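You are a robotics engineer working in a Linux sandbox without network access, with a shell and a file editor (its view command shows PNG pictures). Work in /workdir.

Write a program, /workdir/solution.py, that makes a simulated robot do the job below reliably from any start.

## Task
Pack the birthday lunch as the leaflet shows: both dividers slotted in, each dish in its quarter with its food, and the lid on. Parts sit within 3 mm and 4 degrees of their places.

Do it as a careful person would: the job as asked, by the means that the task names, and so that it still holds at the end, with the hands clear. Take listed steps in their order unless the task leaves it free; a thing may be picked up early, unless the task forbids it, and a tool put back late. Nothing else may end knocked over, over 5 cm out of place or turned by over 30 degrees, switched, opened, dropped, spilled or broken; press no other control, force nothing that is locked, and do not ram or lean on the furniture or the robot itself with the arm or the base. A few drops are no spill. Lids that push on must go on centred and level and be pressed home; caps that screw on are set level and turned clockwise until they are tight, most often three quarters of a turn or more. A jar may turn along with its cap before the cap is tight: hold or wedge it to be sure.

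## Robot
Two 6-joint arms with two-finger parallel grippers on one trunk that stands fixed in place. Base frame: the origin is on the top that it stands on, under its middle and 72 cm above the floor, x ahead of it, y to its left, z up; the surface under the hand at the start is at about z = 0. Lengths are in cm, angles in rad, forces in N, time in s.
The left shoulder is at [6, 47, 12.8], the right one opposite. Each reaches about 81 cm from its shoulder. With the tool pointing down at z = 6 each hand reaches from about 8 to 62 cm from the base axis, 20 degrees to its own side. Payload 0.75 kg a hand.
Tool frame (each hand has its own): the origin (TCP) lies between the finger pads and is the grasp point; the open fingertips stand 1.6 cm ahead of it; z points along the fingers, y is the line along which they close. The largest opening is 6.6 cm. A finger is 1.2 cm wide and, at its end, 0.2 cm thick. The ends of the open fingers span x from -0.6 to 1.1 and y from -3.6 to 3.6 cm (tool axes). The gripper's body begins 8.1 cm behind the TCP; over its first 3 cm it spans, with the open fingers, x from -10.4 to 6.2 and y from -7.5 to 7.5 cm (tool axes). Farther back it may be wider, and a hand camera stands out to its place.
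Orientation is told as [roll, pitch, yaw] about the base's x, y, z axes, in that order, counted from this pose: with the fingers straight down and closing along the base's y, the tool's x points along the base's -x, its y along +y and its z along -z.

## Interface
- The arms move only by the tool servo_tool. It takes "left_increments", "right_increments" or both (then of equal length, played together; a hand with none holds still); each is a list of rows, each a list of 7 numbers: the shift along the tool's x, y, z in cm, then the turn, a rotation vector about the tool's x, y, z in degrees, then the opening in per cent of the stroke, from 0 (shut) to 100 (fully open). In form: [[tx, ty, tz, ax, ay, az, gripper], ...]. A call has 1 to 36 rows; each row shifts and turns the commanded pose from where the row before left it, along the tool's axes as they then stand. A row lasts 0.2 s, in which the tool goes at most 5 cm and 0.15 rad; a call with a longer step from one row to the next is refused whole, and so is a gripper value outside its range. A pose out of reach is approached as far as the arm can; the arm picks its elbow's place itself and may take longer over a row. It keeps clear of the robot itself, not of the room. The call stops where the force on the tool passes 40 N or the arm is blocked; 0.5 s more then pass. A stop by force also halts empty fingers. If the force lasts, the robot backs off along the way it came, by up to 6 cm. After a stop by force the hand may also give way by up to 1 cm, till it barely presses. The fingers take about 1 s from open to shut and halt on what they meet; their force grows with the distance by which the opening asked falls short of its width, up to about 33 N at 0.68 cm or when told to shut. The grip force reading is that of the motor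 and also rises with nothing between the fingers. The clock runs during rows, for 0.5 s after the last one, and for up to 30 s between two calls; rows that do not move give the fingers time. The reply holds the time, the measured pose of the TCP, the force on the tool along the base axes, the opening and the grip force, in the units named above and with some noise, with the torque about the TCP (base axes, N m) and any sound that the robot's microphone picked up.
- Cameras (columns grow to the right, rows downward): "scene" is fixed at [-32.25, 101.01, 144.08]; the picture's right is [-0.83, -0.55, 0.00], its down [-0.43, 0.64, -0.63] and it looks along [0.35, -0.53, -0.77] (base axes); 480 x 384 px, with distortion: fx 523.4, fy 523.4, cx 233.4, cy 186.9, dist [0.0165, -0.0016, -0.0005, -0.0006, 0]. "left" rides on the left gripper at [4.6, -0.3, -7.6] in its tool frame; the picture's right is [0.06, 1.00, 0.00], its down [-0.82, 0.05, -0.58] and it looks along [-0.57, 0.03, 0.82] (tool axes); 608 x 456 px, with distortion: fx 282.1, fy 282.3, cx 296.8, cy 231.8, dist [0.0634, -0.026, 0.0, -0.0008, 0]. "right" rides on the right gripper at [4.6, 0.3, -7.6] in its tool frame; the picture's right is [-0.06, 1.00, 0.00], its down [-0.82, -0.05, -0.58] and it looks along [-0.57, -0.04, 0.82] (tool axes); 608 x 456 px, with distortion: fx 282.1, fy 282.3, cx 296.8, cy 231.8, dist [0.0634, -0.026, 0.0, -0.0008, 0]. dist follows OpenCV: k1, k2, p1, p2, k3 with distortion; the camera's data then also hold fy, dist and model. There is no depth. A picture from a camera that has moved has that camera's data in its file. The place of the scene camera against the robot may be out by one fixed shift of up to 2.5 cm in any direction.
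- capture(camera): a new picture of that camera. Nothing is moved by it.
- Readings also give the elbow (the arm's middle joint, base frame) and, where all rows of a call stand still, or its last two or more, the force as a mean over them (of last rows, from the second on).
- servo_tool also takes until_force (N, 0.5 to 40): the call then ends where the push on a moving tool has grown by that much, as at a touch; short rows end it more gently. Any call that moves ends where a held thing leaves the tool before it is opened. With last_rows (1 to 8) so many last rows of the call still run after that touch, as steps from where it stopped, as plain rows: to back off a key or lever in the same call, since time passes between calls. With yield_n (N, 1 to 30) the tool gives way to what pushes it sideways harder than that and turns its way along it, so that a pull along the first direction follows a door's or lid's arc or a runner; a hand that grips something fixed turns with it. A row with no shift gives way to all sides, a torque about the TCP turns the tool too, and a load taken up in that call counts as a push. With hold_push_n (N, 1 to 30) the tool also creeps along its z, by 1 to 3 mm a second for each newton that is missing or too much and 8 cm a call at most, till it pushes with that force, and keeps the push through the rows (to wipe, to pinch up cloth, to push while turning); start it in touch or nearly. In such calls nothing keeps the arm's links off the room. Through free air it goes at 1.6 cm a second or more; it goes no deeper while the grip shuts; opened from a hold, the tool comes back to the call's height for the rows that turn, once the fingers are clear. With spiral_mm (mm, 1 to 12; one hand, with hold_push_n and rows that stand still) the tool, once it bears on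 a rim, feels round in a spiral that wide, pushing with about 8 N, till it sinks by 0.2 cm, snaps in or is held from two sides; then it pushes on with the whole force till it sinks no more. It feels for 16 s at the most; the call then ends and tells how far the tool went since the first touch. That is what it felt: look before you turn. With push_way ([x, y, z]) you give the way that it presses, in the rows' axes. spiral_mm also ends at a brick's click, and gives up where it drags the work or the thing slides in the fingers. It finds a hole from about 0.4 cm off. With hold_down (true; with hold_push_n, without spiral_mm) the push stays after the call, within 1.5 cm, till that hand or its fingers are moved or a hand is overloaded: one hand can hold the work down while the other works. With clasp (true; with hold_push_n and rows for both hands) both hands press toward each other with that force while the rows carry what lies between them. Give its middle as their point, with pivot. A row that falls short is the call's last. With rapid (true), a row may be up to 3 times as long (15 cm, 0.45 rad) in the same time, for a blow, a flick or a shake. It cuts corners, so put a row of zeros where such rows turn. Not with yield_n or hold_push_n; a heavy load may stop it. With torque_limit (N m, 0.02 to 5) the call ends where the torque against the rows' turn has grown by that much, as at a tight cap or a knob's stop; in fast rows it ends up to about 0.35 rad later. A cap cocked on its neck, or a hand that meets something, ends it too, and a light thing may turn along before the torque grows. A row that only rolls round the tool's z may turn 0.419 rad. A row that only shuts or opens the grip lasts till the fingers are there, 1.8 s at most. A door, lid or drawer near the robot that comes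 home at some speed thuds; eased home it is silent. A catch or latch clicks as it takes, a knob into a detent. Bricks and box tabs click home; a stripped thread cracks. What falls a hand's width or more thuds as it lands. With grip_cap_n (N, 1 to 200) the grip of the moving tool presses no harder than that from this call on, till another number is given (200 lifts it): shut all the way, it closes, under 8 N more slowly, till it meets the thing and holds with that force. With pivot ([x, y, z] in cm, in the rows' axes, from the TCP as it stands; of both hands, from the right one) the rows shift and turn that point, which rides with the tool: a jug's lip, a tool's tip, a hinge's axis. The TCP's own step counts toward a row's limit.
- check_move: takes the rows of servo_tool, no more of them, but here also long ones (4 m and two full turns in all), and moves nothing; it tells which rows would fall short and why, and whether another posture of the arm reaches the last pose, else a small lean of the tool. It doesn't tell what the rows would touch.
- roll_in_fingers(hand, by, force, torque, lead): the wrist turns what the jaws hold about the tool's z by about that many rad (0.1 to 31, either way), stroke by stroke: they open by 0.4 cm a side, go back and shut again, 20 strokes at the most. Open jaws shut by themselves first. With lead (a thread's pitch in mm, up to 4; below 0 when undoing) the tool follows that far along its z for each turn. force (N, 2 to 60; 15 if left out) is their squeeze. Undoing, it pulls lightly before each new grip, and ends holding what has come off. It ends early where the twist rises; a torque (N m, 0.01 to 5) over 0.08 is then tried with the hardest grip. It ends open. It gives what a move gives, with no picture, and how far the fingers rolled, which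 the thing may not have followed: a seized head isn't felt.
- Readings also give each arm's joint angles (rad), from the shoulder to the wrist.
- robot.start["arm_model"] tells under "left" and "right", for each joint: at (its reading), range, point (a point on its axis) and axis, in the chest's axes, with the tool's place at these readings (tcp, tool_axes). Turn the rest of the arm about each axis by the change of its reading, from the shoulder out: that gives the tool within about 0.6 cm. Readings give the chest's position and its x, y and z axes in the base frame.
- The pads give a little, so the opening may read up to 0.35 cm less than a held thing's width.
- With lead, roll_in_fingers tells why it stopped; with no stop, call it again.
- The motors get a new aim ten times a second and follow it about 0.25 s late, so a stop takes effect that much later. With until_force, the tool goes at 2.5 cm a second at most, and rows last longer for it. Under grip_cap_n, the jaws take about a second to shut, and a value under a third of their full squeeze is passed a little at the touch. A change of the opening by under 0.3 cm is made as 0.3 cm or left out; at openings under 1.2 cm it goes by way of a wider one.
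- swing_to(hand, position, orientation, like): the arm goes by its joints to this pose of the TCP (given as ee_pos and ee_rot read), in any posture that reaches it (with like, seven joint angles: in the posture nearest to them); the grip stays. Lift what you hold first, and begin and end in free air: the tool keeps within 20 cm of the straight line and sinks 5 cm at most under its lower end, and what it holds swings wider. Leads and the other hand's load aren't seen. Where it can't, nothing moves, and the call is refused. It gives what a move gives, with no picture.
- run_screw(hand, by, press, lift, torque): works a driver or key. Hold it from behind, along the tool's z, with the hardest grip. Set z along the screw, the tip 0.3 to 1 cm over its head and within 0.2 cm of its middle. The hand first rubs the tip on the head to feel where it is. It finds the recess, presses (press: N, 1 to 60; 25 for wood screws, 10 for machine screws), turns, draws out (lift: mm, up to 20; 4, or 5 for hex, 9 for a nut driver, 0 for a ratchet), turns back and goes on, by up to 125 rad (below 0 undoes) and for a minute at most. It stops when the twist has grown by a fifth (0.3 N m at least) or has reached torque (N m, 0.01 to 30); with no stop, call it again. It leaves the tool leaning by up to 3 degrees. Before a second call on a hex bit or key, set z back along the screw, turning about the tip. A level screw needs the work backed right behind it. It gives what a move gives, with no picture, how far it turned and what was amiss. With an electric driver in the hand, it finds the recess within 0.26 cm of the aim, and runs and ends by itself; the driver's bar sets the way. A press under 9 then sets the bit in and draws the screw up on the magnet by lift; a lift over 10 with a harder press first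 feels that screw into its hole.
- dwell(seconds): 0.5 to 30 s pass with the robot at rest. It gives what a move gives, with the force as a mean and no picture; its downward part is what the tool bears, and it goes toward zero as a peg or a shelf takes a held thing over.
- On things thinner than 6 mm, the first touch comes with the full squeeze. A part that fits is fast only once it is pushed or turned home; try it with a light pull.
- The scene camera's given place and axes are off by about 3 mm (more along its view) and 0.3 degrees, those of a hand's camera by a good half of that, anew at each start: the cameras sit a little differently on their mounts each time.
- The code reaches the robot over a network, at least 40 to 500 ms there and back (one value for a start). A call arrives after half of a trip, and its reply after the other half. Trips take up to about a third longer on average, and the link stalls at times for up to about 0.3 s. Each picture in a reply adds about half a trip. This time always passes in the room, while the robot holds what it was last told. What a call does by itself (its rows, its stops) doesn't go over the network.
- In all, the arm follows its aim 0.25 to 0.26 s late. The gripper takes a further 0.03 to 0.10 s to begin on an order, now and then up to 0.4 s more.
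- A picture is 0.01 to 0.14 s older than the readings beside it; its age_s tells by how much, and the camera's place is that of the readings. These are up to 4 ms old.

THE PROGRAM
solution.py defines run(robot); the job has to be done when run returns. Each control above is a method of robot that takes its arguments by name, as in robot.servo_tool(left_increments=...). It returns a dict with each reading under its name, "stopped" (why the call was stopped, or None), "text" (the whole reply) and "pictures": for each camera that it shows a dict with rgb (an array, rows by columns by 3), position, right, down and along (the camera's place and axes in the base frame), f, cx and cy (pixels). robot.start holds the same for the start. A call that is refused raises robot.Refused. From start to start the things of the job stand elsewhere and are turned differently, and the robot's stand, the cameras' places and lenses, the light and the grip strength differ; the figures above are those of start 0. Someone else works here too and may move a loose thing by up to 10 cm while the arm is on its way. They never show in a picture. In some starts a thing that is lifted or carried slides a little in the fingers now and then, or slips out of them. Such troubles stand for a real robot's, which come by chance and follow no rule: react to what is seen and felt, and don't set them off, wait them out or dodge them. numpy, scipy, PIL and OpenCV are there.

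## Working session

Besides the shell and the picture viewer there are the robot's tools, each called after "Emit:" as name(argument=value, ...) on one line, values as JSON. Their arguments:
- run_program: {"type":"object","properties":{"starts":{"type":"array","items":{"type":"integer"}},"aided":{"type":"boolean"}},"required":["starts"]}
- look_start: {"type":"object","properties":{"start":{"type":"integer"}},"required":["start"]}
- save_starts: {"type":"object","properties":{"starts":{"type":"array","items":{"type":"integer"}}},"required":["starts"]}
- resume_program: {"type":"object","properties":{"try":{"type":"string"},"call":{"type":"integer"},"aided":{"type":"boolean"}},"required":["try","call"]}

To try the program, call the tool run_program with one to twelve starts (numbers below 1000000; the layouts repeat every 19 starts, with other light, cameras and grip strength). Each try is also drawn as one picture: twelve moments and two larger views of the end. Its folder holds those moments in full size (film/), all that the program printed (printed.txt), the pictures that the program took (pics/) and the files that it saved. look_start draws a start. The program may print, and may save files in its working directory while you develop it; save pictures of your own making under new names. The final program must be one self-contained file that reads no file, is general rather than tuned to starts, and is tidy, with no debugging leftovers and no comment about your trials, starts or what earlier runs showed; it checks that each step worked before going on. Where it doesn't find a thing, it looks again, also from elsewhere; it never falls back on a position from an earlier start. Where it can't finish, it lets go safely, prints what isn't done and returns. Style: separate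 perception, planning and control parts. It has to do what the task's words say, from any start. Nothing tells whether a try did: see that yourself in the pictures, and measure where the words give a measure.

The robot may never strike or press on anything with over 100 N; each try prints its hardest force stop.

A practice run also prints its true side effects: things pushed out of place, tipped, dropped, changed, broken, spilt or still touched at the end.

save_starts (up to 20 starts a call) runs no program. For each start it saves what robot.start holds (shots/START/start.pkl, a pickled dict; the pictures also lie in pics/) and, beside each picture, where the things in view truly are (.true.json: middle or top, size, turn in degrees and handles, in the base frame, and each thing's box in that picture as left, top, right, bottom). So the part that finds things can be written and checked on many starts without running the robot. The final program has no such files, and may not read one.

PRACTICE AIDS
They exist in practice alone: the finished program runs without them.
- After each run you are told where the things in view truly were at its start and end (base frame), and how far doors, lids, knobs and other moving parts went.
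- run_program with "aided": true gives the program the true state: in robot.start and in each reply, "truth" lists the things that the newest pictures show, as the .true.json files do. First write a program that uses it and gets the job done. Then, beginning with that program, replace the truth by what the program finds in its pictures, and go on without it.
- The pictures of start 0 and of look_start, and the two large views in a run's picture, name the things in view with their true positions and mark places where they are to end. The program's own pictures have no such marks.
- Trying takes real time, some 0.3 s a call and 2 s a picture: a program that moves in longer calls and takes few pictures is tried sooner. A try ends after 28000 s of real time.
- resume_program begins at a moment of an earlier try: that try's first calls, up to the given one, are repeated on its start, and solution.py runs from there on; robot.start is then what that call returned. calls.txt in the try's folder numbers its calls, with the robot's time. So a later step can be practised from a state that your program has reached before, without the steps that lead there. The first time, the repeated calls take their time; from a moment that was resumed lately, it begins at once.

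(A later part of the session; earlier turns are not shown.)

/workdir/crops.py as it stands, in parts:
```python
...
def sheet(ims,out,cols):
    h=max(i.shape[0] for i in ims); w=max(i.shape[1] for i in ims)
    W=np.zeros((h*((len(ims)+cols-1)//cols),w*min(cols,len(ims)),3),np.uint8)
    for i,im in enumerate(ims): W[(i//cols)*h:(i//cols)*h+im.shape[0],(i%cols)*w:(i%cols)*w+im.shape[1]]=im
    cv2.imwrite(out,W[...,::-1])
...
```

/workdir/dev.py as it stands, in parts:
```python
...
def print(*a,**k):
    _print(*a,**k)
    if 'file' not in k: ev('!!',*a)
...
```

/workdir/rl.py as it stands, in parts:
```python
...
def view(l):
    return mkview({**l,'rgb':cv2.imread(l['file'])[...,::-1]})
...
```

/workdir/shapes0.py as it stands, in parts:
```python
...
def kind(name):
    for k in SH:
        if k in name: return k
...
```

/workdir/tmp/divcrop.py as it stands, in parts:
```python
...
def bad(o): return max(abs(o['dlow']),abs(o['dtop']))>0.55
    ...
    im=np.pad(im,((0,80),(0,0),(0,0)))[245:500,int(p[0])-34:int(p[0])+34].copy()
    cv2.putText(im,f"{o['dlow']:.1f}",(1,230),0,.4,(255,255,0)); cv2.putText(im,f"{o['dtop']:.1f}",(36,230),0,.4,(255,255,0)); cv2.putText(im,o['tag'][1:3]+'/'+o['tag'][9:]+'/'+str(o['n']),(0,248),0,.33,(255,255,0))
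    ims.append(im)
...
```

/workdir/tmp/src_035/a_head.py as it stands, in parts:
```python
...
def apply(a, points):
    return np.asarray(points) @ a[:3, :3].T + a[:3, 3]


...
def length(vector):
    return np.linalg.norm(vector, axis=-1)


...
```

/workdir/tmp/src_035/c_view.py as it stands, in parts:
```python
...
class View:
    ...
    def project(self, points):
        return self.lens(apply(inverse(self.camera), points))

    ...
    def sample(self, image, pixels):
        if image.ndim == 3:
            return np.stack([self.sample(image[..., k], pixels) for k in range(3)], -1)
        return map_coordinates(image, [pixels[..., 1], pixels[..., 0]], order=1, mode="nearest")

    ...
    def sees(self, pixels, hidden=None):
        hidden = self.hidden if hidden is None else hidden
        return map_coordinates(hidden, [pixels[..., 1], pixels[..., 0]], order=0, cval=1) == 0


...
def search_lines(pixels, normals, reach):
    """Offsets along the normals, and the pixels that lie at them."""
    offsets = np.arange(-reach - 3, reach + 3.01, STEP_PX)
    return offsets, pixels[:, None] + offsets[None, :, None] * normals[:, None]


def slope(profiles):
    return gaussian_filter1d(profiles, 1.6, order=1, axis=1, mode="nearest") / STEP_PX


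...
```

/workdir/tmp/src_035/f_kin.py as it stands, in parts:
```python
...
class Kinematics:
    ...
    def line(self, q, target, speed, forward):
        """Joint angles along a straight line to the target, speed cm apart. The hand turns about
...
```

View /workdir/tmp/m.png

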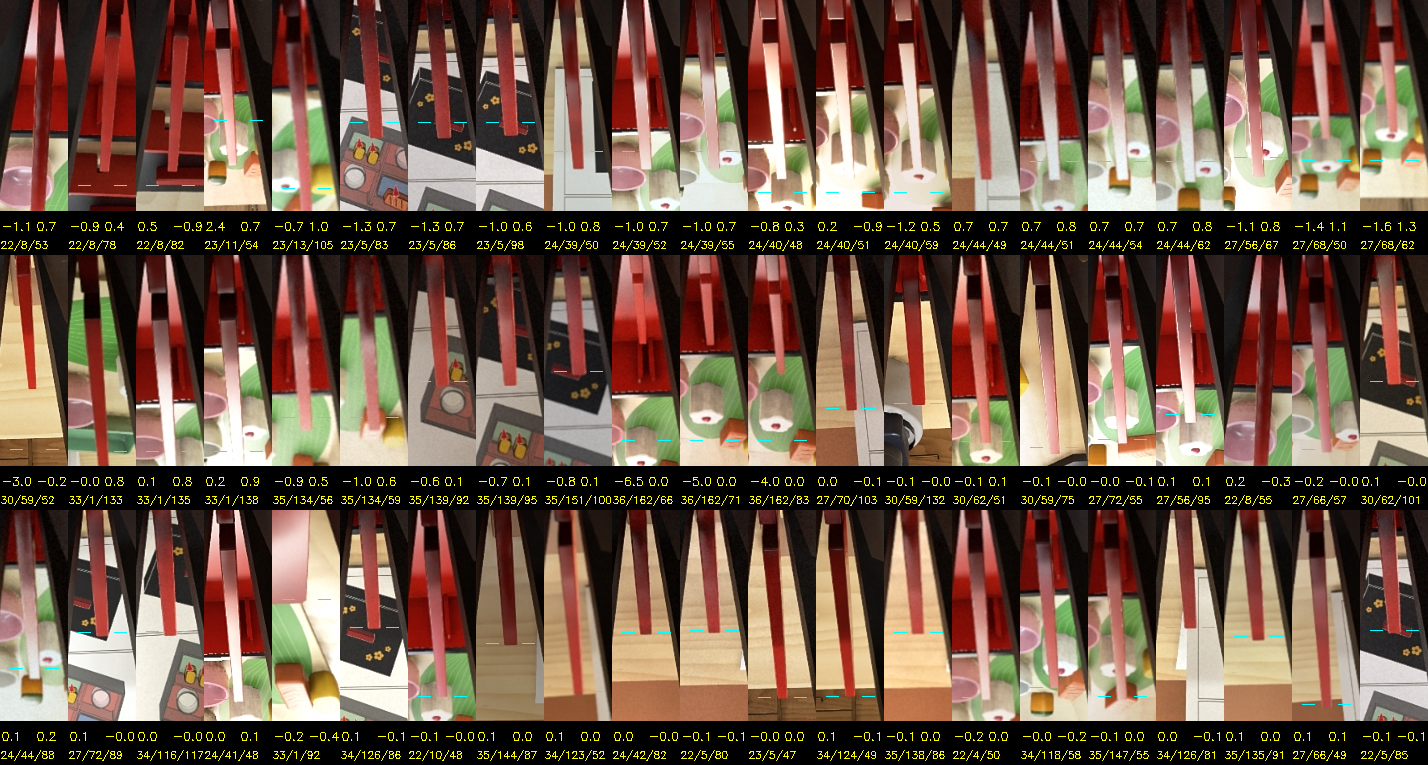

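```bash
cd /workdir && cat > tmp/farend.py <<'E'
import sys; sys.path.insert(0,'tmp')
from divcrop import *
def far_end_miss(kind, view, held, g0=5.0):
    half, top = kind.solids[0].half, kind.height
    along = -np.sign(held[0, 0]) / np.linspace(1 / 4, 1 / 40, 200)
    sides = [view.project(apply(view.tool @ held, [(x, y, top) for x in along])) for y in (half[1], -half[1])]
    marks = np.r_[0, np.cumsum(length(np.diff(sides[0], axis=0)))]
    seen = view.sees(sides[0], np.zeros_like(view.hidden))
    across = np.tile((1.0, 0.0), (len(along), 1))
    edges = [maximum_filter1d(length(slope(view.sample(view.rgb, search_lines(side, across, 4)[1]))), 5, axis=1) for side in sides]
    evidence = np.cumsum((np.clip(np.minimum(*edges) / g0, 0, 1) - 0.5) * (seen * np.gradient(marks))[:, None], axis=0)
    found = evidence.max(1).argmax()
    expected = np.flatnonzero(seen & (np.abs(along) < half[0]))[-1]
    return marks[found] - marks[expected]
if __name__=='__main__':
  V=[(o,view(o['l'])) for o in S if abs(o['l']['held'][1,1])>0.9] if 0 else None
  R=[]
  for o in S:
    l=o['l']
    if abs(l['held'][1,1])<0.9: continue
    v=view(l); R.append((o,[far_end_miss(K[l['load']],v,l['held'],g) for g in (3,5,8,12)]))
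  good=np.array([r for o,r in R if not bad(o)]); print(len(good)); print(np.percentile(good,[0,1,5,50,95,99,100],axis=0).round(0))
  for o,r in R:
    if bad(o) or max(abs(r[1]),abs(r[2]))>14: print('BAD' if bad(o) else '   ',o['tag'],o['n'],o['l']['load'][0],round(o['dlow'],1),round(o['dtop'],1),np.round(r))
E
./py tmp/farend.py
```

```text
420
[[-30. -30. -34. -34.]
 [ -1.  -5.  -6.  -6.]
 [  2.   0.   0.  -1.]
 [ 24.  14.   4.   3.]
 [ 88.  84.  78.  42.]
 [ 91.  90.  88.  81.]
 [ 93.  92.  91.  91.]]
    022_start10 46 l -0.0 0.0 [23. 23. 23. 13.]
    022_start10 48 l -0.1 -0.0 [23. 23. 23. 23.]
    022_start10 100 s -0.0 -0.1 [82. 82. 82. 82.]
    022_start10 102 s -0.1 0.0 [80. 80. 80.  1.]
    022_start4 48 l -0.0 0.0 [21. 21. 21. 13.]
    022_start4 50 l -0.2 0.0 [21. 21. 21. 21.]
    022_start4 85 s -0.1 0.0 [89. 89. 72. 59.]
    022_start5 46 l -0.0 -0.1 [22. 22. 22. 19.]
    022_start5 48 l -0.1 0.0 [22. 22. 20. 19.]
    022_start5 53 l 0.1 -0.2 [22. 22. 10. -4.]
    022_start5 80 s -0.1 -0.1 [85. 15.  3.  1.]
    022_start5 82 s -0.1 -0.1 [88. 85. 83. 80.]
    022_start5 85 s -0.1 -0.1 [88. 21.  4.  3.]
    022_start6 48 l -0.1 -0.2 [26. 18.  6. -2.]
    022_start6 50 l -0.2 -0.0 [53. 53. 38. 11.]
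    022_start6 54 l -0.1 -0.1 [38. 40.  8.  0.]
    022_start6 85 s -0.1 -0.2 [86. 86. 18. 18.]
    022_start7 47 l 0.0 -0.3 [16. 16. 16. 16.]
    022_start7 50 l -0.2 0.1 [16. 16. -2. -2.]
    022_start7 94 s -0.0 0.0 [83. 81.  4.  3.]
BAD 022_start8 53 l -1.1 0.7 [2. 2. 2. 2.]
BAD 022_start8 78 l -0.9 0.4 [ 16. -12. -15. -15.]
BAD 022_start8 82 l 0.5 -0.9 [ 24. -13. -15. -15.]
    022_start9 49 l -0.1 -0.2 [22. 22. 21.  8.]
    022_start9 88 s -0.1 0.0 [87. 84. 84. 77.]
    023_start10 46 l 0.0 0.1 [25. 25. 25. 25.]
    023_start10 48 l -0.0 -0.0 [25. 25. 25. 23.]
    023_start10 98 s -0.1 -0.1 [86. 86. 86. 86.]
    023_start11 51 l -0.2 -0.0 [28. 18. 18. 10.]
BAD 023_start11 54 l 2.4 0.7 [80. 56. 56. 56.]
    023_start11 77 l 0.1 0.0 [46. 35.  2.  2.]
    023_start11 79 l -0.0 -0.2 [46. 42.  2.  2.]
    023_start11 82 l -0.1 -0.1 [46. 38.  3.  2.]
    023_start11 113 s -0.1 -0.0 [65. 51. 28. 28.]
    023_start11 116 s 0.0 -0.1 [65. 18.  5.  2.]
    023_start12 50 l 0.1 0.0 [44. 44. 44. 44.]
    023_start12 54 l 0.0 0.0 [26. 17.  6.  5.]
    023_start12 80 s 0.0 -0.1 [83. 86. 34. 34.]
    023_start12 82 s 0.0 -0.0 [86. 86. 86.  1.]
    023_start12 85 s 0.1 -0.1 [31. 31. 11. 11.]
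    023_start13 93 l -0.1 0.1 [20. 20. 20. 20.]
    023_start13 96 l 0.0 -0.1 [20. 19. 16. 12.]
BAD 023_start13 105 l -0.7 1.0 [20. 20. 20. 20.]
    023_start13 130 l 0.2 0.2 [21. 21. 21. 21.]
    023_start13 163 s -0.0 -0.1 [36. 15.  2.  2.]
    023_start5 47 l -0.0 0.0 [22. 22. 22. 22.]
    023_start5 49 l -0.1 0.1 [22. 22. 14. 13.]
BAD 023_start5 83 s -1.3 0.7 [87. 87. 75. 75.]
BAD 023_start5 86 s -1.3 0.7 [87. 35. 17. 17.]
BAD 023_start5 98 s -1.0 0.6 [87. 80. 14. 14.]
    023_start5 125 s 0.0 -0.1 [78. 81. 61. 24.]
    023_start5 128 s -0.1 -0.2 [81. 81. 81. 69.]
    023_start9 49 l -0.0 -0.1 [24. 24. 24.  1.]
    023_start9 86 s -0.0 -0.1 [28. 28. 28. 28.]
    024_start38 46 l 0.0 -0.0 [22. 22. 22. 22.]
    024_start38 48 l -0.1 -0.1 [22. 22. 22. 16.]
    024_start38 51 l -0.1 -0.1 [22. 17. 12. 10.]
BAD 024_start39 50 l -1.0 0.8 [18. 18. 18. 18.]
BAD 024_start39 52 l -1.0 0.7 [57. 57. 57. 57.]
BAD 024_start39 55 l -1.0 0.7 [27. 20. 16. 16.]
    024_start40 46 l -0.1 -0.1 [16. 16. 16. 16.]
BAD 024_start40 48 l -0.8 0.3 [ 9.  9.  9. -2.]
BAD 024_start40 51 l 0.2 -0.9 [-14. -24. -30. -30.]
BAD 024_start40 59 l -1.2 0.5 [-14. -14. -15. -15.]
    024_start40 85 l 0.0 -0.1 [16. 14. 12. 12.]
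    024_start40 93 l 0.0 0.2 [-30. -30. -31. -31.]
    024_start40 127 s -0.1 0.0 [66. 24. 13.  5.]
    024_start40 130 s -0.0 -0.0 [64. 54. 41. 39.]
    024_start41 45 l -0.1 -0.1 [19. 19. 19.  6.]
    024_start41 48 l 0.0 0.1 [16. 16. 16.  5.]
    024_start42 46 l 0.1 0.0 [30. 30. 30. 13.]
    024_start42 48 l -0.1 -0.0 [30. 28. 17. 17.]
    024_start42 52 l 0.0 -0.0 [30. 22. 22.  8.]
    024_start42 84 s 0.0 0.0 [78. 78. 76.  2.]
BAD 024_start44 49 l 0.7 0.7 [48. 29. 20. 18.]
BAD 024_start44 51 l 0.7 0.8 [48. 48. 48. 18.]
BAD 024_start44 54 l 0.7 0.7 [48. 35. 29. 18.]
BAD 024_start44 62 l 0.7 0.8 [48. 44. 28. 28.]
    024_start44 84 l 0.2 0.3 [50. 50. 50. 11.]
    024_start44 88 l 0.1 0.2 [50. 39. 11. 11.]
    024_start44 116 s -0.1 -0.1 [83. 83. 78.  1.]
    024_start45 46 l -0.1 -0.1 [15. 15. 15. 15.]
    024_start45 48 l -0.1 0.1 [15. 15.  0.  0.]
    024_start52 48 l 0.1 -0.1 [22. 22. 22.  0.]
    024_start52 50 l -0.1 -0.0 [22. 22. 22. 22.]
    024_start52 53 l -0.0 -0.1 [22. 19. 18.  0.]
    024_start52 81 s -0.0 0.0 [91. 91. 91.  4.]
    024_start52 84 s 0.1 -0.0 [91. 28. 28. 28.]
    024_start53 48 l 0.1 -0.1 [19. 19. 19.  5.]
    024_start53 51 l -0.1 0.1 [19. 14. 14. 14.]
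    024_start53 54 l 0.2 -0.2 [17. 14. 14. -1.]
    024_start53 88 s -0.0 -0.0 [86. 86. 83.  3.]
    024_start53 92 s 0.0 -0.0 [83. 51.  4.  3.]
    024_start54 47 l -0.1 -0.0 [24. 24. 24. 23.]
    024_start54 49 l -0.1 -0.1 [24. 24. 24. -1.]
    024_start54 80 s -0.0 -0.0 [89. 84. 79. 77.]
    024_start55 52 l -0.0 0.0 [51. 46. 40. 32.]
    024_start55 55 l 0.0 -0.0 [51. 28.  3.  3.]
    024_start55 85 s -0.0 0.0 [85. 85.  3.  3.]
    024_start55 89 s -0.0 -0.0 [83. 32. 32. 12.]
    027_start56 53 l -0.1 0.0 [40. 37. 13.  3.]
    027_start56 58 l -0.0 -0.1 [18. 15.  0.  0.]
BAD 027_start56 67 l -1.1 0.8 [29. 29. 18. 16.]
    027_start56 95 l 0.1 0.1 [48. 35. 26. 26.]
    027_start56 98 l 0.1 0.2 [28. 16.  6.  6.]
    027_start56 131 s -0.2 0.0 [82. 82.  3.  3.]
    027_start56 134 s -0.2 -0.0 [21. 21. 21. 19.]
    027_start57 49 l 0.1 -0.1 [26. 26. 26. 26.]
    027_start57 51 l -0.1 -0.1 [26. 26. 26. 23.]
    027_start57 56 l 0.0 -0.1 [26. 18. 13. 12.]
    027_start57 90 s -0.1 -0.1 [88. 88. 88.  1.]
    027_start58 56 l -0.1 -0.0 [45. 45. 45. 45.]
    027_start60 49 l 0.0 -0.1 [27. 27. 27. 27.]
    027_start60 51 l -0.1 0.1 [27. 27. 23.  1.]
    027_start61 49 l 0.0 -0.0 [31. 31.  2.  2.]
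    027_start61 51 l 0.0 0.1 [31. 31. 13. 13.]
    027_start61 108 s 0.0 0.0 [61. 42.  0.  0.]
    027_start61 111 s 0.1 -0.0 [73. 56. 47. 47.]
    027_start63 57 l -0.1 -0.1 [31. 31.  6.  5.]
    027_start65 53 l -0.1 0.0 [15. 15. 15.  2.]
    027_start65 56 l -0.1 0.0 [15. 15. 15.  5.]
    027_start66 51 l -0.1 -0.1 [14. 14. 12.  9.]
    027_start66 93 s -0.1 0.0 [78. 78. 78.  3.]
BAD 027_start68 50 l -1.4 1.1 [ 41.  18.  14. -22.]
BAD 027_start68 62 l -1.6 1.3 [ 49.  -1.  -8. -23.]
    027_start68 95 l 0.0 -0.1 [49. 49.  6.  2.]
    027_start68 98 l -0.2 -0.2 [47. 19. 19. -2.]
    027_start68 104 l -0.2 -0.1 [40. 26. -2. -2.]
    027_start68 140 s -0.2 -0.0 [64. 32. 26. 21.]
    027_start69 54 l -0.1 0.0 [42. 22. 18. 16.]
    027_start69 57 l 0.1 -0.2 [28. 22.  6.  5.]
    027_start69 110 s 0.0 -0.0 [76. 76. 76. 76.]
    027_start69 115 s 0.0 -0.1 [26. 26.  7.  5.]
    027_start70 103 l 0.0 -0.1 [54. 34.  2.  2.]
    027_start70 108 l 0.1 -0.1 [54. 54.  2.  2.]
    027_start70 140 s 0.0 -0.1 [85. 85.  3.  1.]
    027_start72 50 l 0.0 0.1 [25. 24.  4.  4.]
    027_start72 52 l 0.0 0.0 [25. 25. 25.  5.]
    027_start72 55 l -0.0 -0.1 [17. 17. 17.  4.]
    030_start56 54 l -0.1 -0.1 [48. 42. 42. 42.]
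    030_start56 57 l -0.1 -0.1 [27. 18.  3.  2.]
    030_start56 86 s -0.1 -0.0 [87. 87.  3.  3.]
    030_start56 89 s -0.1 0.0 [22. 22.  3.  3.]
    030_start57 49 l 0.0 0.0 [26. 26. 26. 26.]
    030_start57 51 l -0.1 0.0 [26. 26. 24. 21.]
    030_start57 56 l -0.0 -0.1 [26. 18. 16. 16.]
    030_start57 90 s -0.1 -0.1 [88. 88. 88. 78.]
BAD 030_start59 52 l -3.0 -0.2 [ 16. -59. -60. -60.]
    030_start59 55 l -0.1 -0.2 [76. 76. 76.  0.]
    030_start59 75 l -0.1 -0.0 [16. 14. 14. 13.]
    030_start59 78 l -0.0 0.1 [16. 16.  6.  5.]
    030_start59 129 s -0.1 -0.0 [60. 46.  2.  0.]
    030_start59 132 s -0.1 -0.0 [60. 48. 46. 34.]
    030_start60 51 l 0.0 -0.1 [27. 27. 27. 26.]
    030_start60 53 l -0.2 0.2 [27. 27. 27.  1.]
    030_start62 49 l 0.0 -0.1 [24. 24. 24. 24.]
    030_start62 51 l -0.1 0.1 [24. 24. 24. 24.]
    030_start62 98 s -0.1 0.0 [82. 82. 82. 82.]
    030_start72 52 l 0.1 -0.1 [27. 27. 27. 27.]
    030_start72 54 l -0.1 -0.0 [27. 27. 27. 27.]
    030_start72 57 l -0.1 0.0 [19. 17. 17.  4.]
    032_start1 166 s 0.0 0.0 [50. 23.  6.  4.]
    032_start1 186 s 0.0 -0.1 [59. 59. 59.  1.]
    032_start1 188 s 0.1 0.1 [20. 17. 14. 14.]
BAD 033_start1 133 l -0.0 0.8 [13. 13. 13. 13.]
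BAD 033_start1 135 l 0.1 0.8 [13. 13. 13. 13.]
BAD 033_start1 138 l 0.2 0.9 [ 8.  0. -9. -9.]
    034_start114 51 l -0.0 0.1 [19. 19. 19. 17.]
    034_start114 53 l -0.1 -0.0 [19. 19. 19. 16.]
    034_start114 88 s 0.0 -0.0 [85. 75. 73. 73.]
    034_start115 58 l 0.0 -0.1 [49. 28.  5.  5.]
    034_start115 84 s 0.1 -0.1 [83. 36.  1.  1.]
    034_start115 86 s -0.0 -0.1 [81. 81. 23. 20.]
    034_start116 50 l 0.0 -0.1 [20. 20. 18. 18.]
    034_start116 55 l 0.0 -0.2 [-10. -30. -34. -34.]
    034_start116 117 s 0.0 -0.0 [83. 78. 78. 78.]
    034_start117 48 l 0.0 -0.1 [16. 16. 16.  1.]
    034_start117 50 l -0.0 0.1 [16. 16. 16. 16.]
    034_start118 52 l -0.0 -0.2 [32. 32. 32. 32.]
    034_start118 54 l -0.1 -0.0 [32. 28. 25. 25.]
    034_start118 58 l -0.0 -0.2 [24. 22. 10. 10.]
    034_start118 108 s -0.1 -0.1 [37. 29. 29. 25.]
    034_start121 51 l 0.0 -0.1 [19. 19. 19.  1.]
    034_start121 53 l -0.1 -0.0 [19. 19. 19. 14.]
    034_start122 93 s 0.1 -0.1 [43. 31.  2.  0.]
    034_start123 54 l -0.1 -0.1 [27. 25.  2.  2.]
    034_start123 88 s -0.0 0.1 [30. 20.  4.  3.]
    034_start124 49 l 0.1 -0.1 [22. 22. 22.  0.]
    034_start124 52 l -0.1 -0.0 [22. 22. 13. 13.]
    034_start124 109 s -0.0 0.0 [91. 91. 91. 91.]
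    034_start124 111 s -0.1 0.1 [91. 91. 91.  1.]
    034_start126 52 l -0.1 0.0 [51. 51. 51. 51.]
    034_start126 55 l -0.0 -0.1 [51. 34. 28. 28.]
    034_start126 81 s 0.0 -0.1 [87. 84. 70. 61.]
    034_start126 83 s -0.1 -0.0 [92. 92.  1.  1.]
    034_start126 86 s 0.1 -0.1 [84. 33.  1.  1.]
    034_start129 50 l 0.1 -0.0 [22. 22. 22.  9.]
    034_start129 52 l -0.1 0.1 [22. 22. 22. 22.]
    034_start129 87 s -0.1 -0.0 [51. 33.  4.  4.]
    034_start131 59 l 0.0 -0.1 [42. 15. 20.  2.]
    034_start131 89 s -0.0 -0.0 [84. 84.  1.  1.]
    034_start131 93 s -0.1 -0.0 [31. 31. 11.  9.]
BAD 035_start134 56 l -0.9 0.5 [46. 46. 42. 13.]
BAD 035_start134 59 l -1.0 0.6 [46. 29. 13. 13.]
    035_start134 109 s -0.1 -0.0 [81. 81.  4.  4.]
    035_start134 112 s -0.2 -0.0 [67. 21. 21. 20.]
    035_start135 49 l 0.0 -0.2 [18. 18. 18.  6.]
    035_start135 93 s -0.0 0.0 [80. 80. 80. 64.]
    035_start136 48 l 0.0 -0.0 [24. 24. 24.  9.]
    035_start136 50 l -0.1 0.0 [24. 24. 15. 15.]
    035_start136 57 l 0.0 -0.1 [24. 15. 13. 13.]
    035_start138 50 l -0.1 0.0 [27. 27. 27. 27.]
    035_start138 52 l -0.0 0.0 [27. 27. 22. 16.]
    035_start138 56 l 0.1 -0.1 [27. 14. 14. 13.]
    035_start138 88 s -0.0 -0.1 [84. 84. 84. 81.]
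    035_start139 54 l -0.3 -0.1 [48. 16. -2. -2.]
    035_start139 56 l 0.0 -0.2 [50. 16.  0. -2.]
    035_start139 59 l -0.1 -0.2 [50. 18. -2. -2.]
BAD 035_start139 92 s -0.6 0.1 [74. 51. 14. 12.]
BAD 035_start139 95 s -0.7 0.1 [84. 84. 76.  4.]
    035_start144 52 l -0.1 0.0 [21. 21. 11.  9.]
    035_start144 56 l -0.0 -0.1 [47. 47.  0. -1.]
    035_start144 89 s -0.2 0.1 [44. 40.  2.  2.]
    035_start146 101 l -0.2 -0.0 [21. 21. 21. 21.]
    035_start146 132 s -0.1 -0.1 [83. 83. 80.  1.]
    035_start147 50 l 0.1 -0.0 [24. 24. 24.  4.]
    035_start147 52 l -0.1 0.1 [24. 24. 24. 24.]
    035_start147 55 l -0.1 0.0 [21. 19.  6.  4.]
    035_start147 83 s 0.1 0.1 [88. 88.  9.  8.]
    035_start147 86 s 0.0 0.1 [39. 28. 28. 28.]
    035_start148 52 l 0.1 -0.0 [24. 24. 24. 24.]
    035_start148 55 l 0.0 -0.0 [24. 24. 24. 24.]
    035_start148 92 s -0.0 -0.0 [84. 84.  3.  3.]
    035_start149 52 l -0.1 -0.0 [20. 20. 20. 16.]
    035_start149 54 l -0.2 -0.0 [20. 20. 20.  2.]
    035_start149 92 s -0.1 0.0 [81. 78. 78. 76.]
    035_start151 53 l -0.0 -0.1 [52. 47. 41. 41.]
    035_start151 57 l -0.0 -0.0 [52. 21.  5.  0.]
    035_start151 97 s -0.2 -0.2 [93. 91. -4. -4.]
BAD 035_start151 100 s -0.8 0.1 [93. 28. 27.  4.]
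    042_start162 51 l 0.0 0.1 [24. 24. 24. 24.]
    042_start162 53 l -0.0 -0.1 [24. 24. 24.  5.]
    036_start162 64 l 0 0 [24. 24. 24. 16.]
BAD 036_start162 66 l -6.5 0 [ 24.  24.  24. -59.]
BAD 036_start162 71 l -5 0 [ 24.   8.   8. -14.]
BAD 036_start162 83 l -4 0 [ 22.  22.  21. -67.]
```

```bash
cd /workdir && cat > tmp/farend.py <<'E'
import sys; sys.path.insert(0,'tmp')
from divcrop import *
def profile(kind, view, held):
    half, top = kind.solids[0].half, kind.height
    along = -np.sign(held[0, 0]) / np.linspace(1 / 4, 1 / 40, 200)
    sides = [view.project(apply(view.tool @ held, [(x, y, top) for x in along])) for y in (half[1], -half[1])]
    marks = np.r_[0, np.cumsum(length(np.diff(sides[0], axis=0)))]
    seen = view.sees(sides[0], np.zeros_like(view.hidden))
    across = np.tile((1.0, 0.0), (len(along), 1))
    prof=[view.sample(view.rgb, search_lines(side, across, 4)[1]) for side in sides]
    return marks,seen,np.flatnonzero(seen & (np.abs(along) < half[0]))[-1],prof
def miss(P,g0,sm,ori,tol=5,log=False):
    marks,seen,expected,prof=P
    edges=[]
    for p in prof:
        if log: p=60*np.log(p+20)
        gx=length(gaussian_filter1d(slope(p),sm,axis=0))
        gy=length(gaussian_filter1d(gaussian_filter1d(p,1.6,axis=1),1.0,order=1,axis=0))/np.gradient(marks)[:,None]
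        edges.append(maximum_filter1d(np.maximum(gx-ori*gaussian_filter1d(gy,sm,axis=0),0),tol,axis=1))
    evidence = np.cumsum((np.clip(np.minimum(*edges) / g0, 0, 1) - 0.5) * (seen * np.gradient(marks))[:, None], axis=0)
    return marks[evidence.max(1).argmax()] - marks[expected]
if __name__=='__main__':
  R=[(o,profile(K[o['l']['load']],view(o['l']),o['l']['held'])) for o in S if abs(o['l']['held'][1,1])>0.9]
  print([ (o['n'],len(R)) for o,_ in R[-3:]])
  for log,g0,sm,ori,tol in itertools.product((0,1),(6,10,16),(2,),(0,1,2),(3,5)):
    m=np.array([miss(P,g0,sm,ori,tol,log) for o,P in R]); b=np.array([bad(o) for o,_ in R])
    big=[i for i,(o,_) in enumerate(R) if o['dlow']<-2.5 or o['dlow']>2]
    print(log,g0,sm,ori,tol,'false<-25:',(m[~b]<-25).sum(),'>25:',(m[~b]>25).sum(),'|>10|:',(abs(m[~b])>10).sum(),'big',m[big].round())
E
./py tmp/farend.py
```

```text
[(66, 453), (71, 453), (83, 453)]
0 6 2 0 3 false<-25: 2 >25: 78 |>10|: 193 big [ 55. -60.  24.   6.  22.]
0 6 2 0 5 false<-25: 2 >25: 98 |>10|: 222 big [ 55. -59.  24.   6.  22.]
0 6 2 1 3 false<-25: 3 >25: 11 |>10|: 32 big [-32. -63. -60. -84. -84.]
0 6 2 1 5 false<-25: 3 >25: 19 |>10|: 52 big [-32. -60. -59. -84. -67.]
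0 6 2 2 3 false<-25: 5 >25: 5 |>10|: 21 big [-33. -73. -65. -84. -84.]
0 6 2 2 5 false<-25: 4 >25: 6 |>10|: 16 big [-33. -62. -65. -84. -84.]
0 10 2 0 3 false<-25: 2 >25: 52 |>10|: 122 big [ 53. -60. -59. -13. -67.]
0 10 2 0 5 false<-25: 2 >25: 71 |>10|: 155 big [ 51. -60.  24. -13.  -6.]
0 10 2 1 3 false<-25: 4 >25: 4 |>10|: 16 big [-32. -64. -60. -84. -84.]
0 10 2 1 5 false<-25: 3 >25: 6 |>10|: 18 big [-32. -61. -59. -84. -68.]
0 10 2 2 3 false<-25: 12 >25: 4 |>10|: 28 big [-42. -73. -65. -84. -84.]
0 10 2 2 5 false<-25: 5 >25: 6 |>10|: 22 big [-42. -62. -65. -84. -84.]
0 16 2 0 3 false<-25: 2 >25: 13 |>10|: 49 big [-29. -61. -60. -83. -68.]
0 16 2 0 5 false<-25: 2 >25: 28 |>10|: 66 big [-29. -60. -60. -83. -67.]
0 16 2 1 3 false<-25: 10 >25: 4 |>10|: 24 big [-33. -74. -65. -84. -84.]
0 16 2 1 5 false<-25: 8 >25: 6 |>10|: 20 big [-33. -61. -65. -84. -84.]
0 16 2 2 3 false<-25: 23 >25: 4 |>10|: 48 big [-43. -82. -66. -84. -84.]
0 16 2 2 5 false<-25: 14 >25: 4 |>10|: 32 big [-43. -63. -66. -84. -84.]
1 6 2 0 3 false<-25: 6 >25: 30 |>10|: 87 big [-28. -62. -58. -83. -68.]
1 6 2 0 5 false<-25: 5 >25: 48 |>10|: 116 big [-28. -60. -48. -18. -67.]
1 6 2 1 3 false<-25: 11 >25: 4 |>10|: 28 big [-32. -74. -59. -84. -84.]
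1 6 2 1 5 false<-25: 10 >25: 5 |>10|: 27 big [-32. -61. -59. -84. -84.]
1 6 2 2 3 false<-25: 28 >25: 4 |>10|: 58 big [-33. -82. -65. -84. -84.]
1 6 2 2 5 false<-25: 22 >25: 4 |>10|: 42 big [-32. -63. -65. -84. -84.]
1 10 2 0 3 false<-25: 15 >25: 5 |>10|: 41 big [-29. -82. -59. -84. -84.]
1 10 2 0 5 false<-25: 14 >25: 9 |>10|: 46 big [-29. -61. -59. -84. -68.]
1 10 2 1 3 false<-25: 32 >25: 3 |>10|: 63 big [-32. -82. -65. -84. -84.]
1 10 2 1 5 false<-25: 26 >25: 4 |>10|: 54 big [-32. -62. -59. -84. -84.]
1 10 2 2 3 false<-25: 54 >25: 0 |>10|: 96 big [-33. -82. -66. -84. -84.]
1 10 2 2 5 false<-25: 44 >25: 1 |>10|: 70 big [-33. -64. -66. -84. -84.]
1 16 2 0 3 false<-25: 49 >25: 0 |>10|: 81 big [-32. -82. -59. -84. -84.]
1 16 2 0 5 false<-25: 44 >25: 1 |>10|: 79 big [-31. -62. -59. -84. -84.]
1 16 2 1 3 false<-25: 80 >25: 0 |>10|: 104 big [-33. -82. -65. -84. -84.]
1 16 2 1 5 false<-25: 71 >25: 0 |>10|: 93 big [-33. -64. -65. -84. -84.]
1 16 2 2 3 false<-25: 105 >25: 0 |>10|: 137 big [-34. -82. -84. -84. -84.]
1 16 2 2 5 false<-25: 90 >25: 0 |>10|: 117 big [-33. -73. -69. -84. -84.]
```

```bash
cd /workdir && cat > tmp/fe2.py <<'E'
import sys; sys.path.insert(0,'tmp')
from farend import *
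ims=[]
for o in S:
    l=o['l']
    if abs(l['held'][1,1])<0.9: continue
    v=view(l); k=K[l['load']]; P=profile(k,v,l['held']); m=miss(P,9,2,1.3,5)
    if abs(m)>18:
        h=k.solids[0].half[0]; ends=apply(l['held'],np.array([[h,0,4],[-h,0,4]])); e=ends[ends[:,0].argmin()]
        p=v.project(apply(v.tool,e)); im=v.rgb.astype(np.uint8).copy()
        for s in (-1,1): cv2.line(im,(int(p[0]+s*12),int(p[1])),(int(p[0]+s*24),int(p[1])),(0,255,255),1); cv2.line(im,(int(p[0]+s*12),int(min(p[1],455)+m)),(int(p[0]+s*24),int(min(p[1],455)+m)),(255,0,255),1)
        im=np.pad(im,((0,80),(0,0),(0,0)))[245:500,int(p[0])-34:int(p[0])+34].copy()
        cv2.putText(im,f"{o['dlow']:.1f}",(1,230),0,.4,(255,255,0)); cv2.putText(im,f"{m:.0f}",(36,230),0,.4,(255,255,0)); cv2.putText(im,o['tag'][1:3]+'/'+o['tag'][9:]+'/'+str(o['n']),(0,248),0,.33,(255,255,0))
        ims.append(cv2.resize(im,None,fx=1.5,fy=1.5))
sheet(ims,'tmp/m.png',13)
E
./py tmp/fe2.py
```

```text
(no output)
```

View /workdir/tmp/m.png

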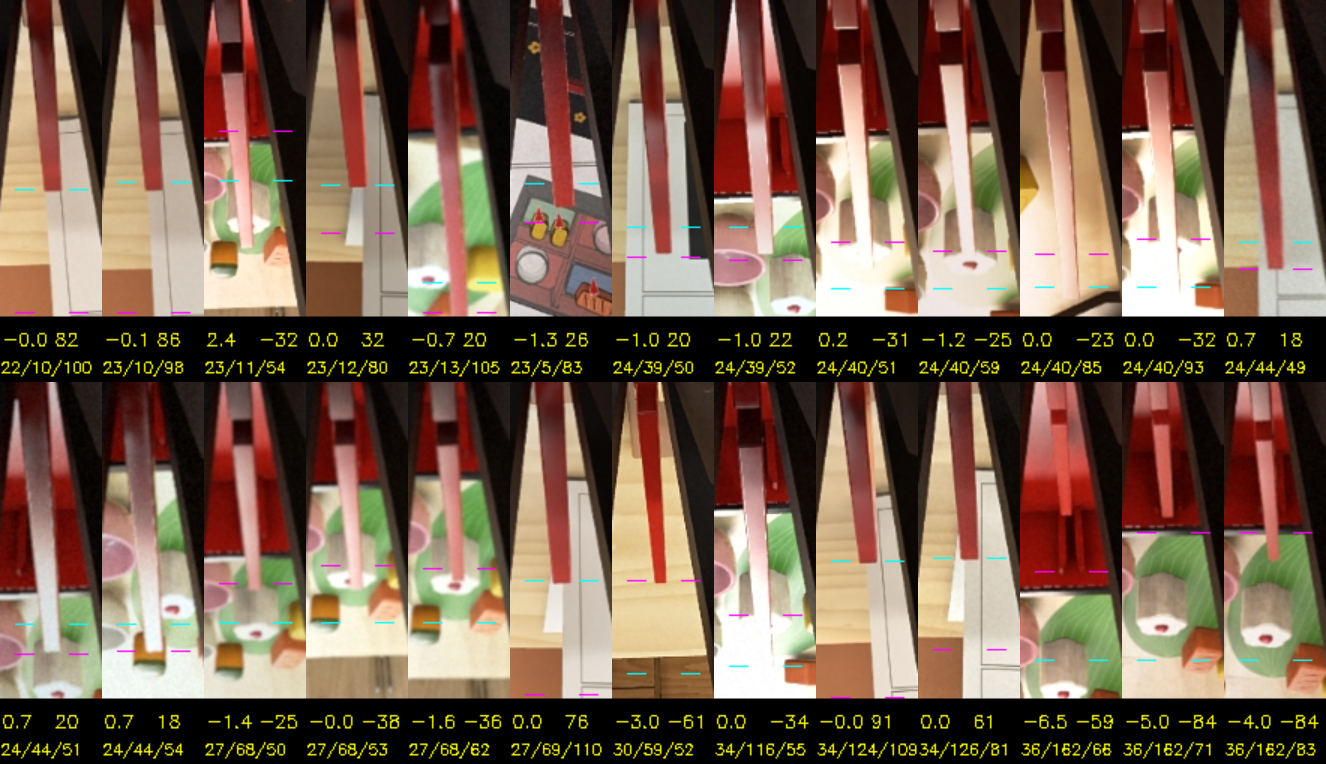

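```bash
cd /workdir && ls -d runs/0[23]*_start* | awk -F'[/_]' '$2>=22 && $2<=36' | wc -l; cat runs/0[23]*_start*/printed.txt | grep -i "slipped out\|has slid\|all the way\|nothing to bear" | sed 's/.*: //' | sort | uniq -c | sort -rn; grep -l "divider slipped" runs/*/printed.txt; grep -n "matmul" -r runs/0[23]*/printed.txt | cut -c1-80 | head; cat src/d_calib.py
```

```text
94
     12 The pumpkin slipped out of the fingers.
     10 the long divider did not go all the way down
      6 the lid has slid in the fingers
      5 The blue dish slipped out of the fingers.
      4 the long divider has slid in the fingers
      4 The long divider slipped out of the fingers.
      3 the lid did not go all the way down
      3 The white dish slipped out of the fingers.
      2 The lid slipped out of the fingers.
      2 The green dish slipped out of the fingers.
      1 the short divider has slid in the fingers
      1 the short divider did not go all the way down
      1 the long divider met nothing to bear on
      1 The short divider slipped out of the fingers.
      1 The salmon slipped out of the fingers.
      1 The pink dish slipped out of the fingers.
      1 The omelette slipped out of the fingers.
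runs/021_start1/printed.txt
runs/021_start19/printed.txt
runs/035_start134/printed.txt
runs/036_start162/printed.txt:6:long divider: matmul: Input operand 0 does not h
runs/036_start162/printed.txt:7:long divider: matmul: Input operand 0 does not h
def rim_points():
    """Points on the inner edge of the case's rim, their outward directions, and the axes of those."""
    for axis, side in itertools.product((0, 1), (1, -1)):
        outward, along = side * np.eye(3)[axis], np.eye(3)[1 - axis]
        for offset in np.arange(0.4 - CASE_INNER[1 - axis], CASE_INNER[1 - axis] - 0.39, 0.35):
            yield CASE_INNER[axis] * outward + offset * along + CASE_HEIGHT * UP, outward, axis


RIM_POINTS, RIM_OUTWARD, RIM_AXES = (np.array(column) for column in zip(*rim_points()))


class Calibration:
    """A Kalman filter for the errors of both arms' readings, together with the case's pose.

    An arm's errors are: joint offsets, joint sag under its weight, a shift of its base, a
    step at its tool, and a remainder that holds only near its present posture.
    """

    SPREAD = np.r_[[0.02] * 3, [0.045] * 3, [0.002, 0.005, 0.005, 0.005], [0.1] * 3,
                   [0.12] * 3, [0.003] * 3, [0.04] * 3, [0.0022] * 3]
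    SIZE = len(SPREAD)
    CASE = slice(2 * SIZE, 2 * SIZE + 3)

    def __init__(self, kinematics):
        self.kinematics = kinematics
        self.part = {hand: slice(i * self.SIZE, (i + 1) * self.SIZE) for i, hand in enumerate(kinematics)}
        self.state = np.zeros(2 * self.SIZE + 3)
        self.spread = np.diag(np.r_[self.SPREAD, self.SPREAD, 1, 1, 1] ** 2)

    @property
    def case(self):
        x, y, yaw = self.state[self.CASE]
        return flat_pose(x, y, 0, yaw)

    def tool(self, hand, q):
        """The true pose of a tool whose joints read q."""
        arm, errors = self.kinematics[hand], self.state[self.part[hand]]
        sag = np.r_[0, errors[6:10], 0] * arm.weight_torques(q)
        tool = shifted(arm.forward(q + errors[:6] + sag), errors[10:13])
        return nudged(tool @ nudged(pose(), errors[13:19]), errors[19:25])

    def sensitivity(self, hand, q):
        """The tool's step for a change of the state."""
        arm = self.kinematics[hand]
        joints = arm.jacobian(q + self.state[self.part[hand]][:6])
        own_axes = np.kron(np.eye(2), self.tool(hand, q)[:3, :3])
        out = np.zeros((6, len(self.state)))
        out[:, self.part[hand]] = np.hstack(
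            [joints, (joints * arm.weight_torques(q))[:, 1:5], np.eye(6)[:, :3], own_axes, np.eye(6)])
        return out

    def arm_moved(self, hand, joint_travel):
        local = np.arange(len(self.state))[self.part[hand]][-6:]
        keep = np.ones(len(self.state))
        keep[local] = 0.97 * np.exp(-joint_travel / 0.8)
        self.state *= keep
        self.spread *= np.outer(keep, keep)
        self.spread[local, local] += (1 - keep[local] ** 2) * self.SPREAD[-6:] ** 2

    def loosen_case(self, shift, spin, guess=None):
        """Allows for the case having moved."""
        self.spread[self.CASE, self.CASE] += np.diag([shift, shift, spin]) ** 2
        if guess is not None:
            self.state[self.CASE] = guess[0, 3], guess[1, 3], yaw_of(guess)

    def rim_jacobian(self, view, points, normals):
        """The shift of points of the rim in a picture for a change of the state."""
        out = -edge_jacobian(view, points, normals, view.tool[:3, 3]) @ self.sensitivity(view.hand, view.q)
        out[:, self.CASE] = edge_jacobian(view, points, normals, self.case[:3, 3])[:, [0, 1, 5]]
        return out

    def fit_rim(self, view, directions):
        """Updates the filter from the case's rim in a picture. Tells whether the rim was there,
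        and showed sides of at least so many directions."""
        start, prior = self.state.copy(), np.linalg.inv(self.spread)
        view.tool = self.tool(view.hand, view.q)
        points, normals, _, _, seen = rim_edges(view, self.case, 1)
        if seen.sum() < 20:
            return False
        jacobian = self.rim_jacobian(view, points[seen], normals[seen])
        doubt = np.sqrt(np.median(((jacobian @ self.spread) * jacobian).sum(1)))
        widest = np.clip(3 * doubt, 9, 50)
        for reach in (*np.geomspace(widest, 3, int(1.6 * np.log(widest))), 3):
            points, normals, offset, found, seen = rim_edges(view, self.case, reach)
            jacobian, offset = self.rim_jacobian(view, points[found], normals[found]), offset[found]
            change, noise = np.zeros(len(start)), max(1.2, reach / 4)
            for scale in np.geomspace(reach, max(reach / 5, 0.9), 8):
                weighted = jacobian.T * robust(offset - jacobian @ change, scale) / noise ** 2
                information = weighted @ jacobian + prior
                change = np.linalg.solve(information, weighted @ offset - prior @ (self.state - start))
            self.state += change
            view.tool = self.tool(view.hand, view.q)
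        self.spread = np.linalg.inv(information)
        good = np.bincount(RIM_AXES[found][np.abs(offset - jacobian @ change) < 1.0], minlength=2)
        due = np.bincount(RIM_AXES[seen], minlength=2)
        surprise = (self.state - start) @ prior @ (self.state - start)
        return (good.sum() > 0.5 * due.sum() and np.all(good > 0.3 * due - 4)
                and np.sum(good >= 12) >= directions and surprise < 45)

    def register(self, view, guesses):
        """Fits the rim where the case is thought to be, else near there, else at each of some
        guesses. Tells whether that worked; if not, all stays as it was."""
        state, spread = self.state.copy(), self.spread.copy()
        options = itertools.chain([(1, 0.01, 0.0005), (2, 0.6, 0.04)], ((2, 1.5, 0.1, guess) for guess in guesses))
        for directions, *loosening in options:
            self.loosen_case(*loosening)
            if self.fit_rim(view, directions):
                return True
            self.state, self.spread = state.copy(), spread.copy()
            view.tool = self.tool(view.hand, view.q)
        return False


def rim_edges(view, case, reach):
    """Searches for the inner edge of the case's rim, where red meets black."""
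    points, outward = apply(case, RIM_POINTS), RIM_OUTWARD @ case[:3, :3].T
    pixels, normals = image_normals(view, points, np.cross(UP, outward), outward)
    offsets, lines = search_lines(pixels, normals, reach)
    red, green = view.sample(view.rgb[..., 0], lines), view.sample(view.rgb[..., 1], lines)
    fall = -slope(red - green)
    purity = (red - green) / (red + 25)
    merit = (np.roll(purity, 5, axis=1) - np.roll(purity, -5, axis=1)) * (np.roll(purity, -5, axis=1) < 0.3)
    offset, merit = best_peaks(offsets, fall, merit * np.sqrt(np.maximum(fall, 0)), view.sees(lines))
    seen = view.sees(pixels + 4 * normals) & view.sees(pixels - 4 * normals)
    return points, normals, offset, merit > 0.35, seen
```

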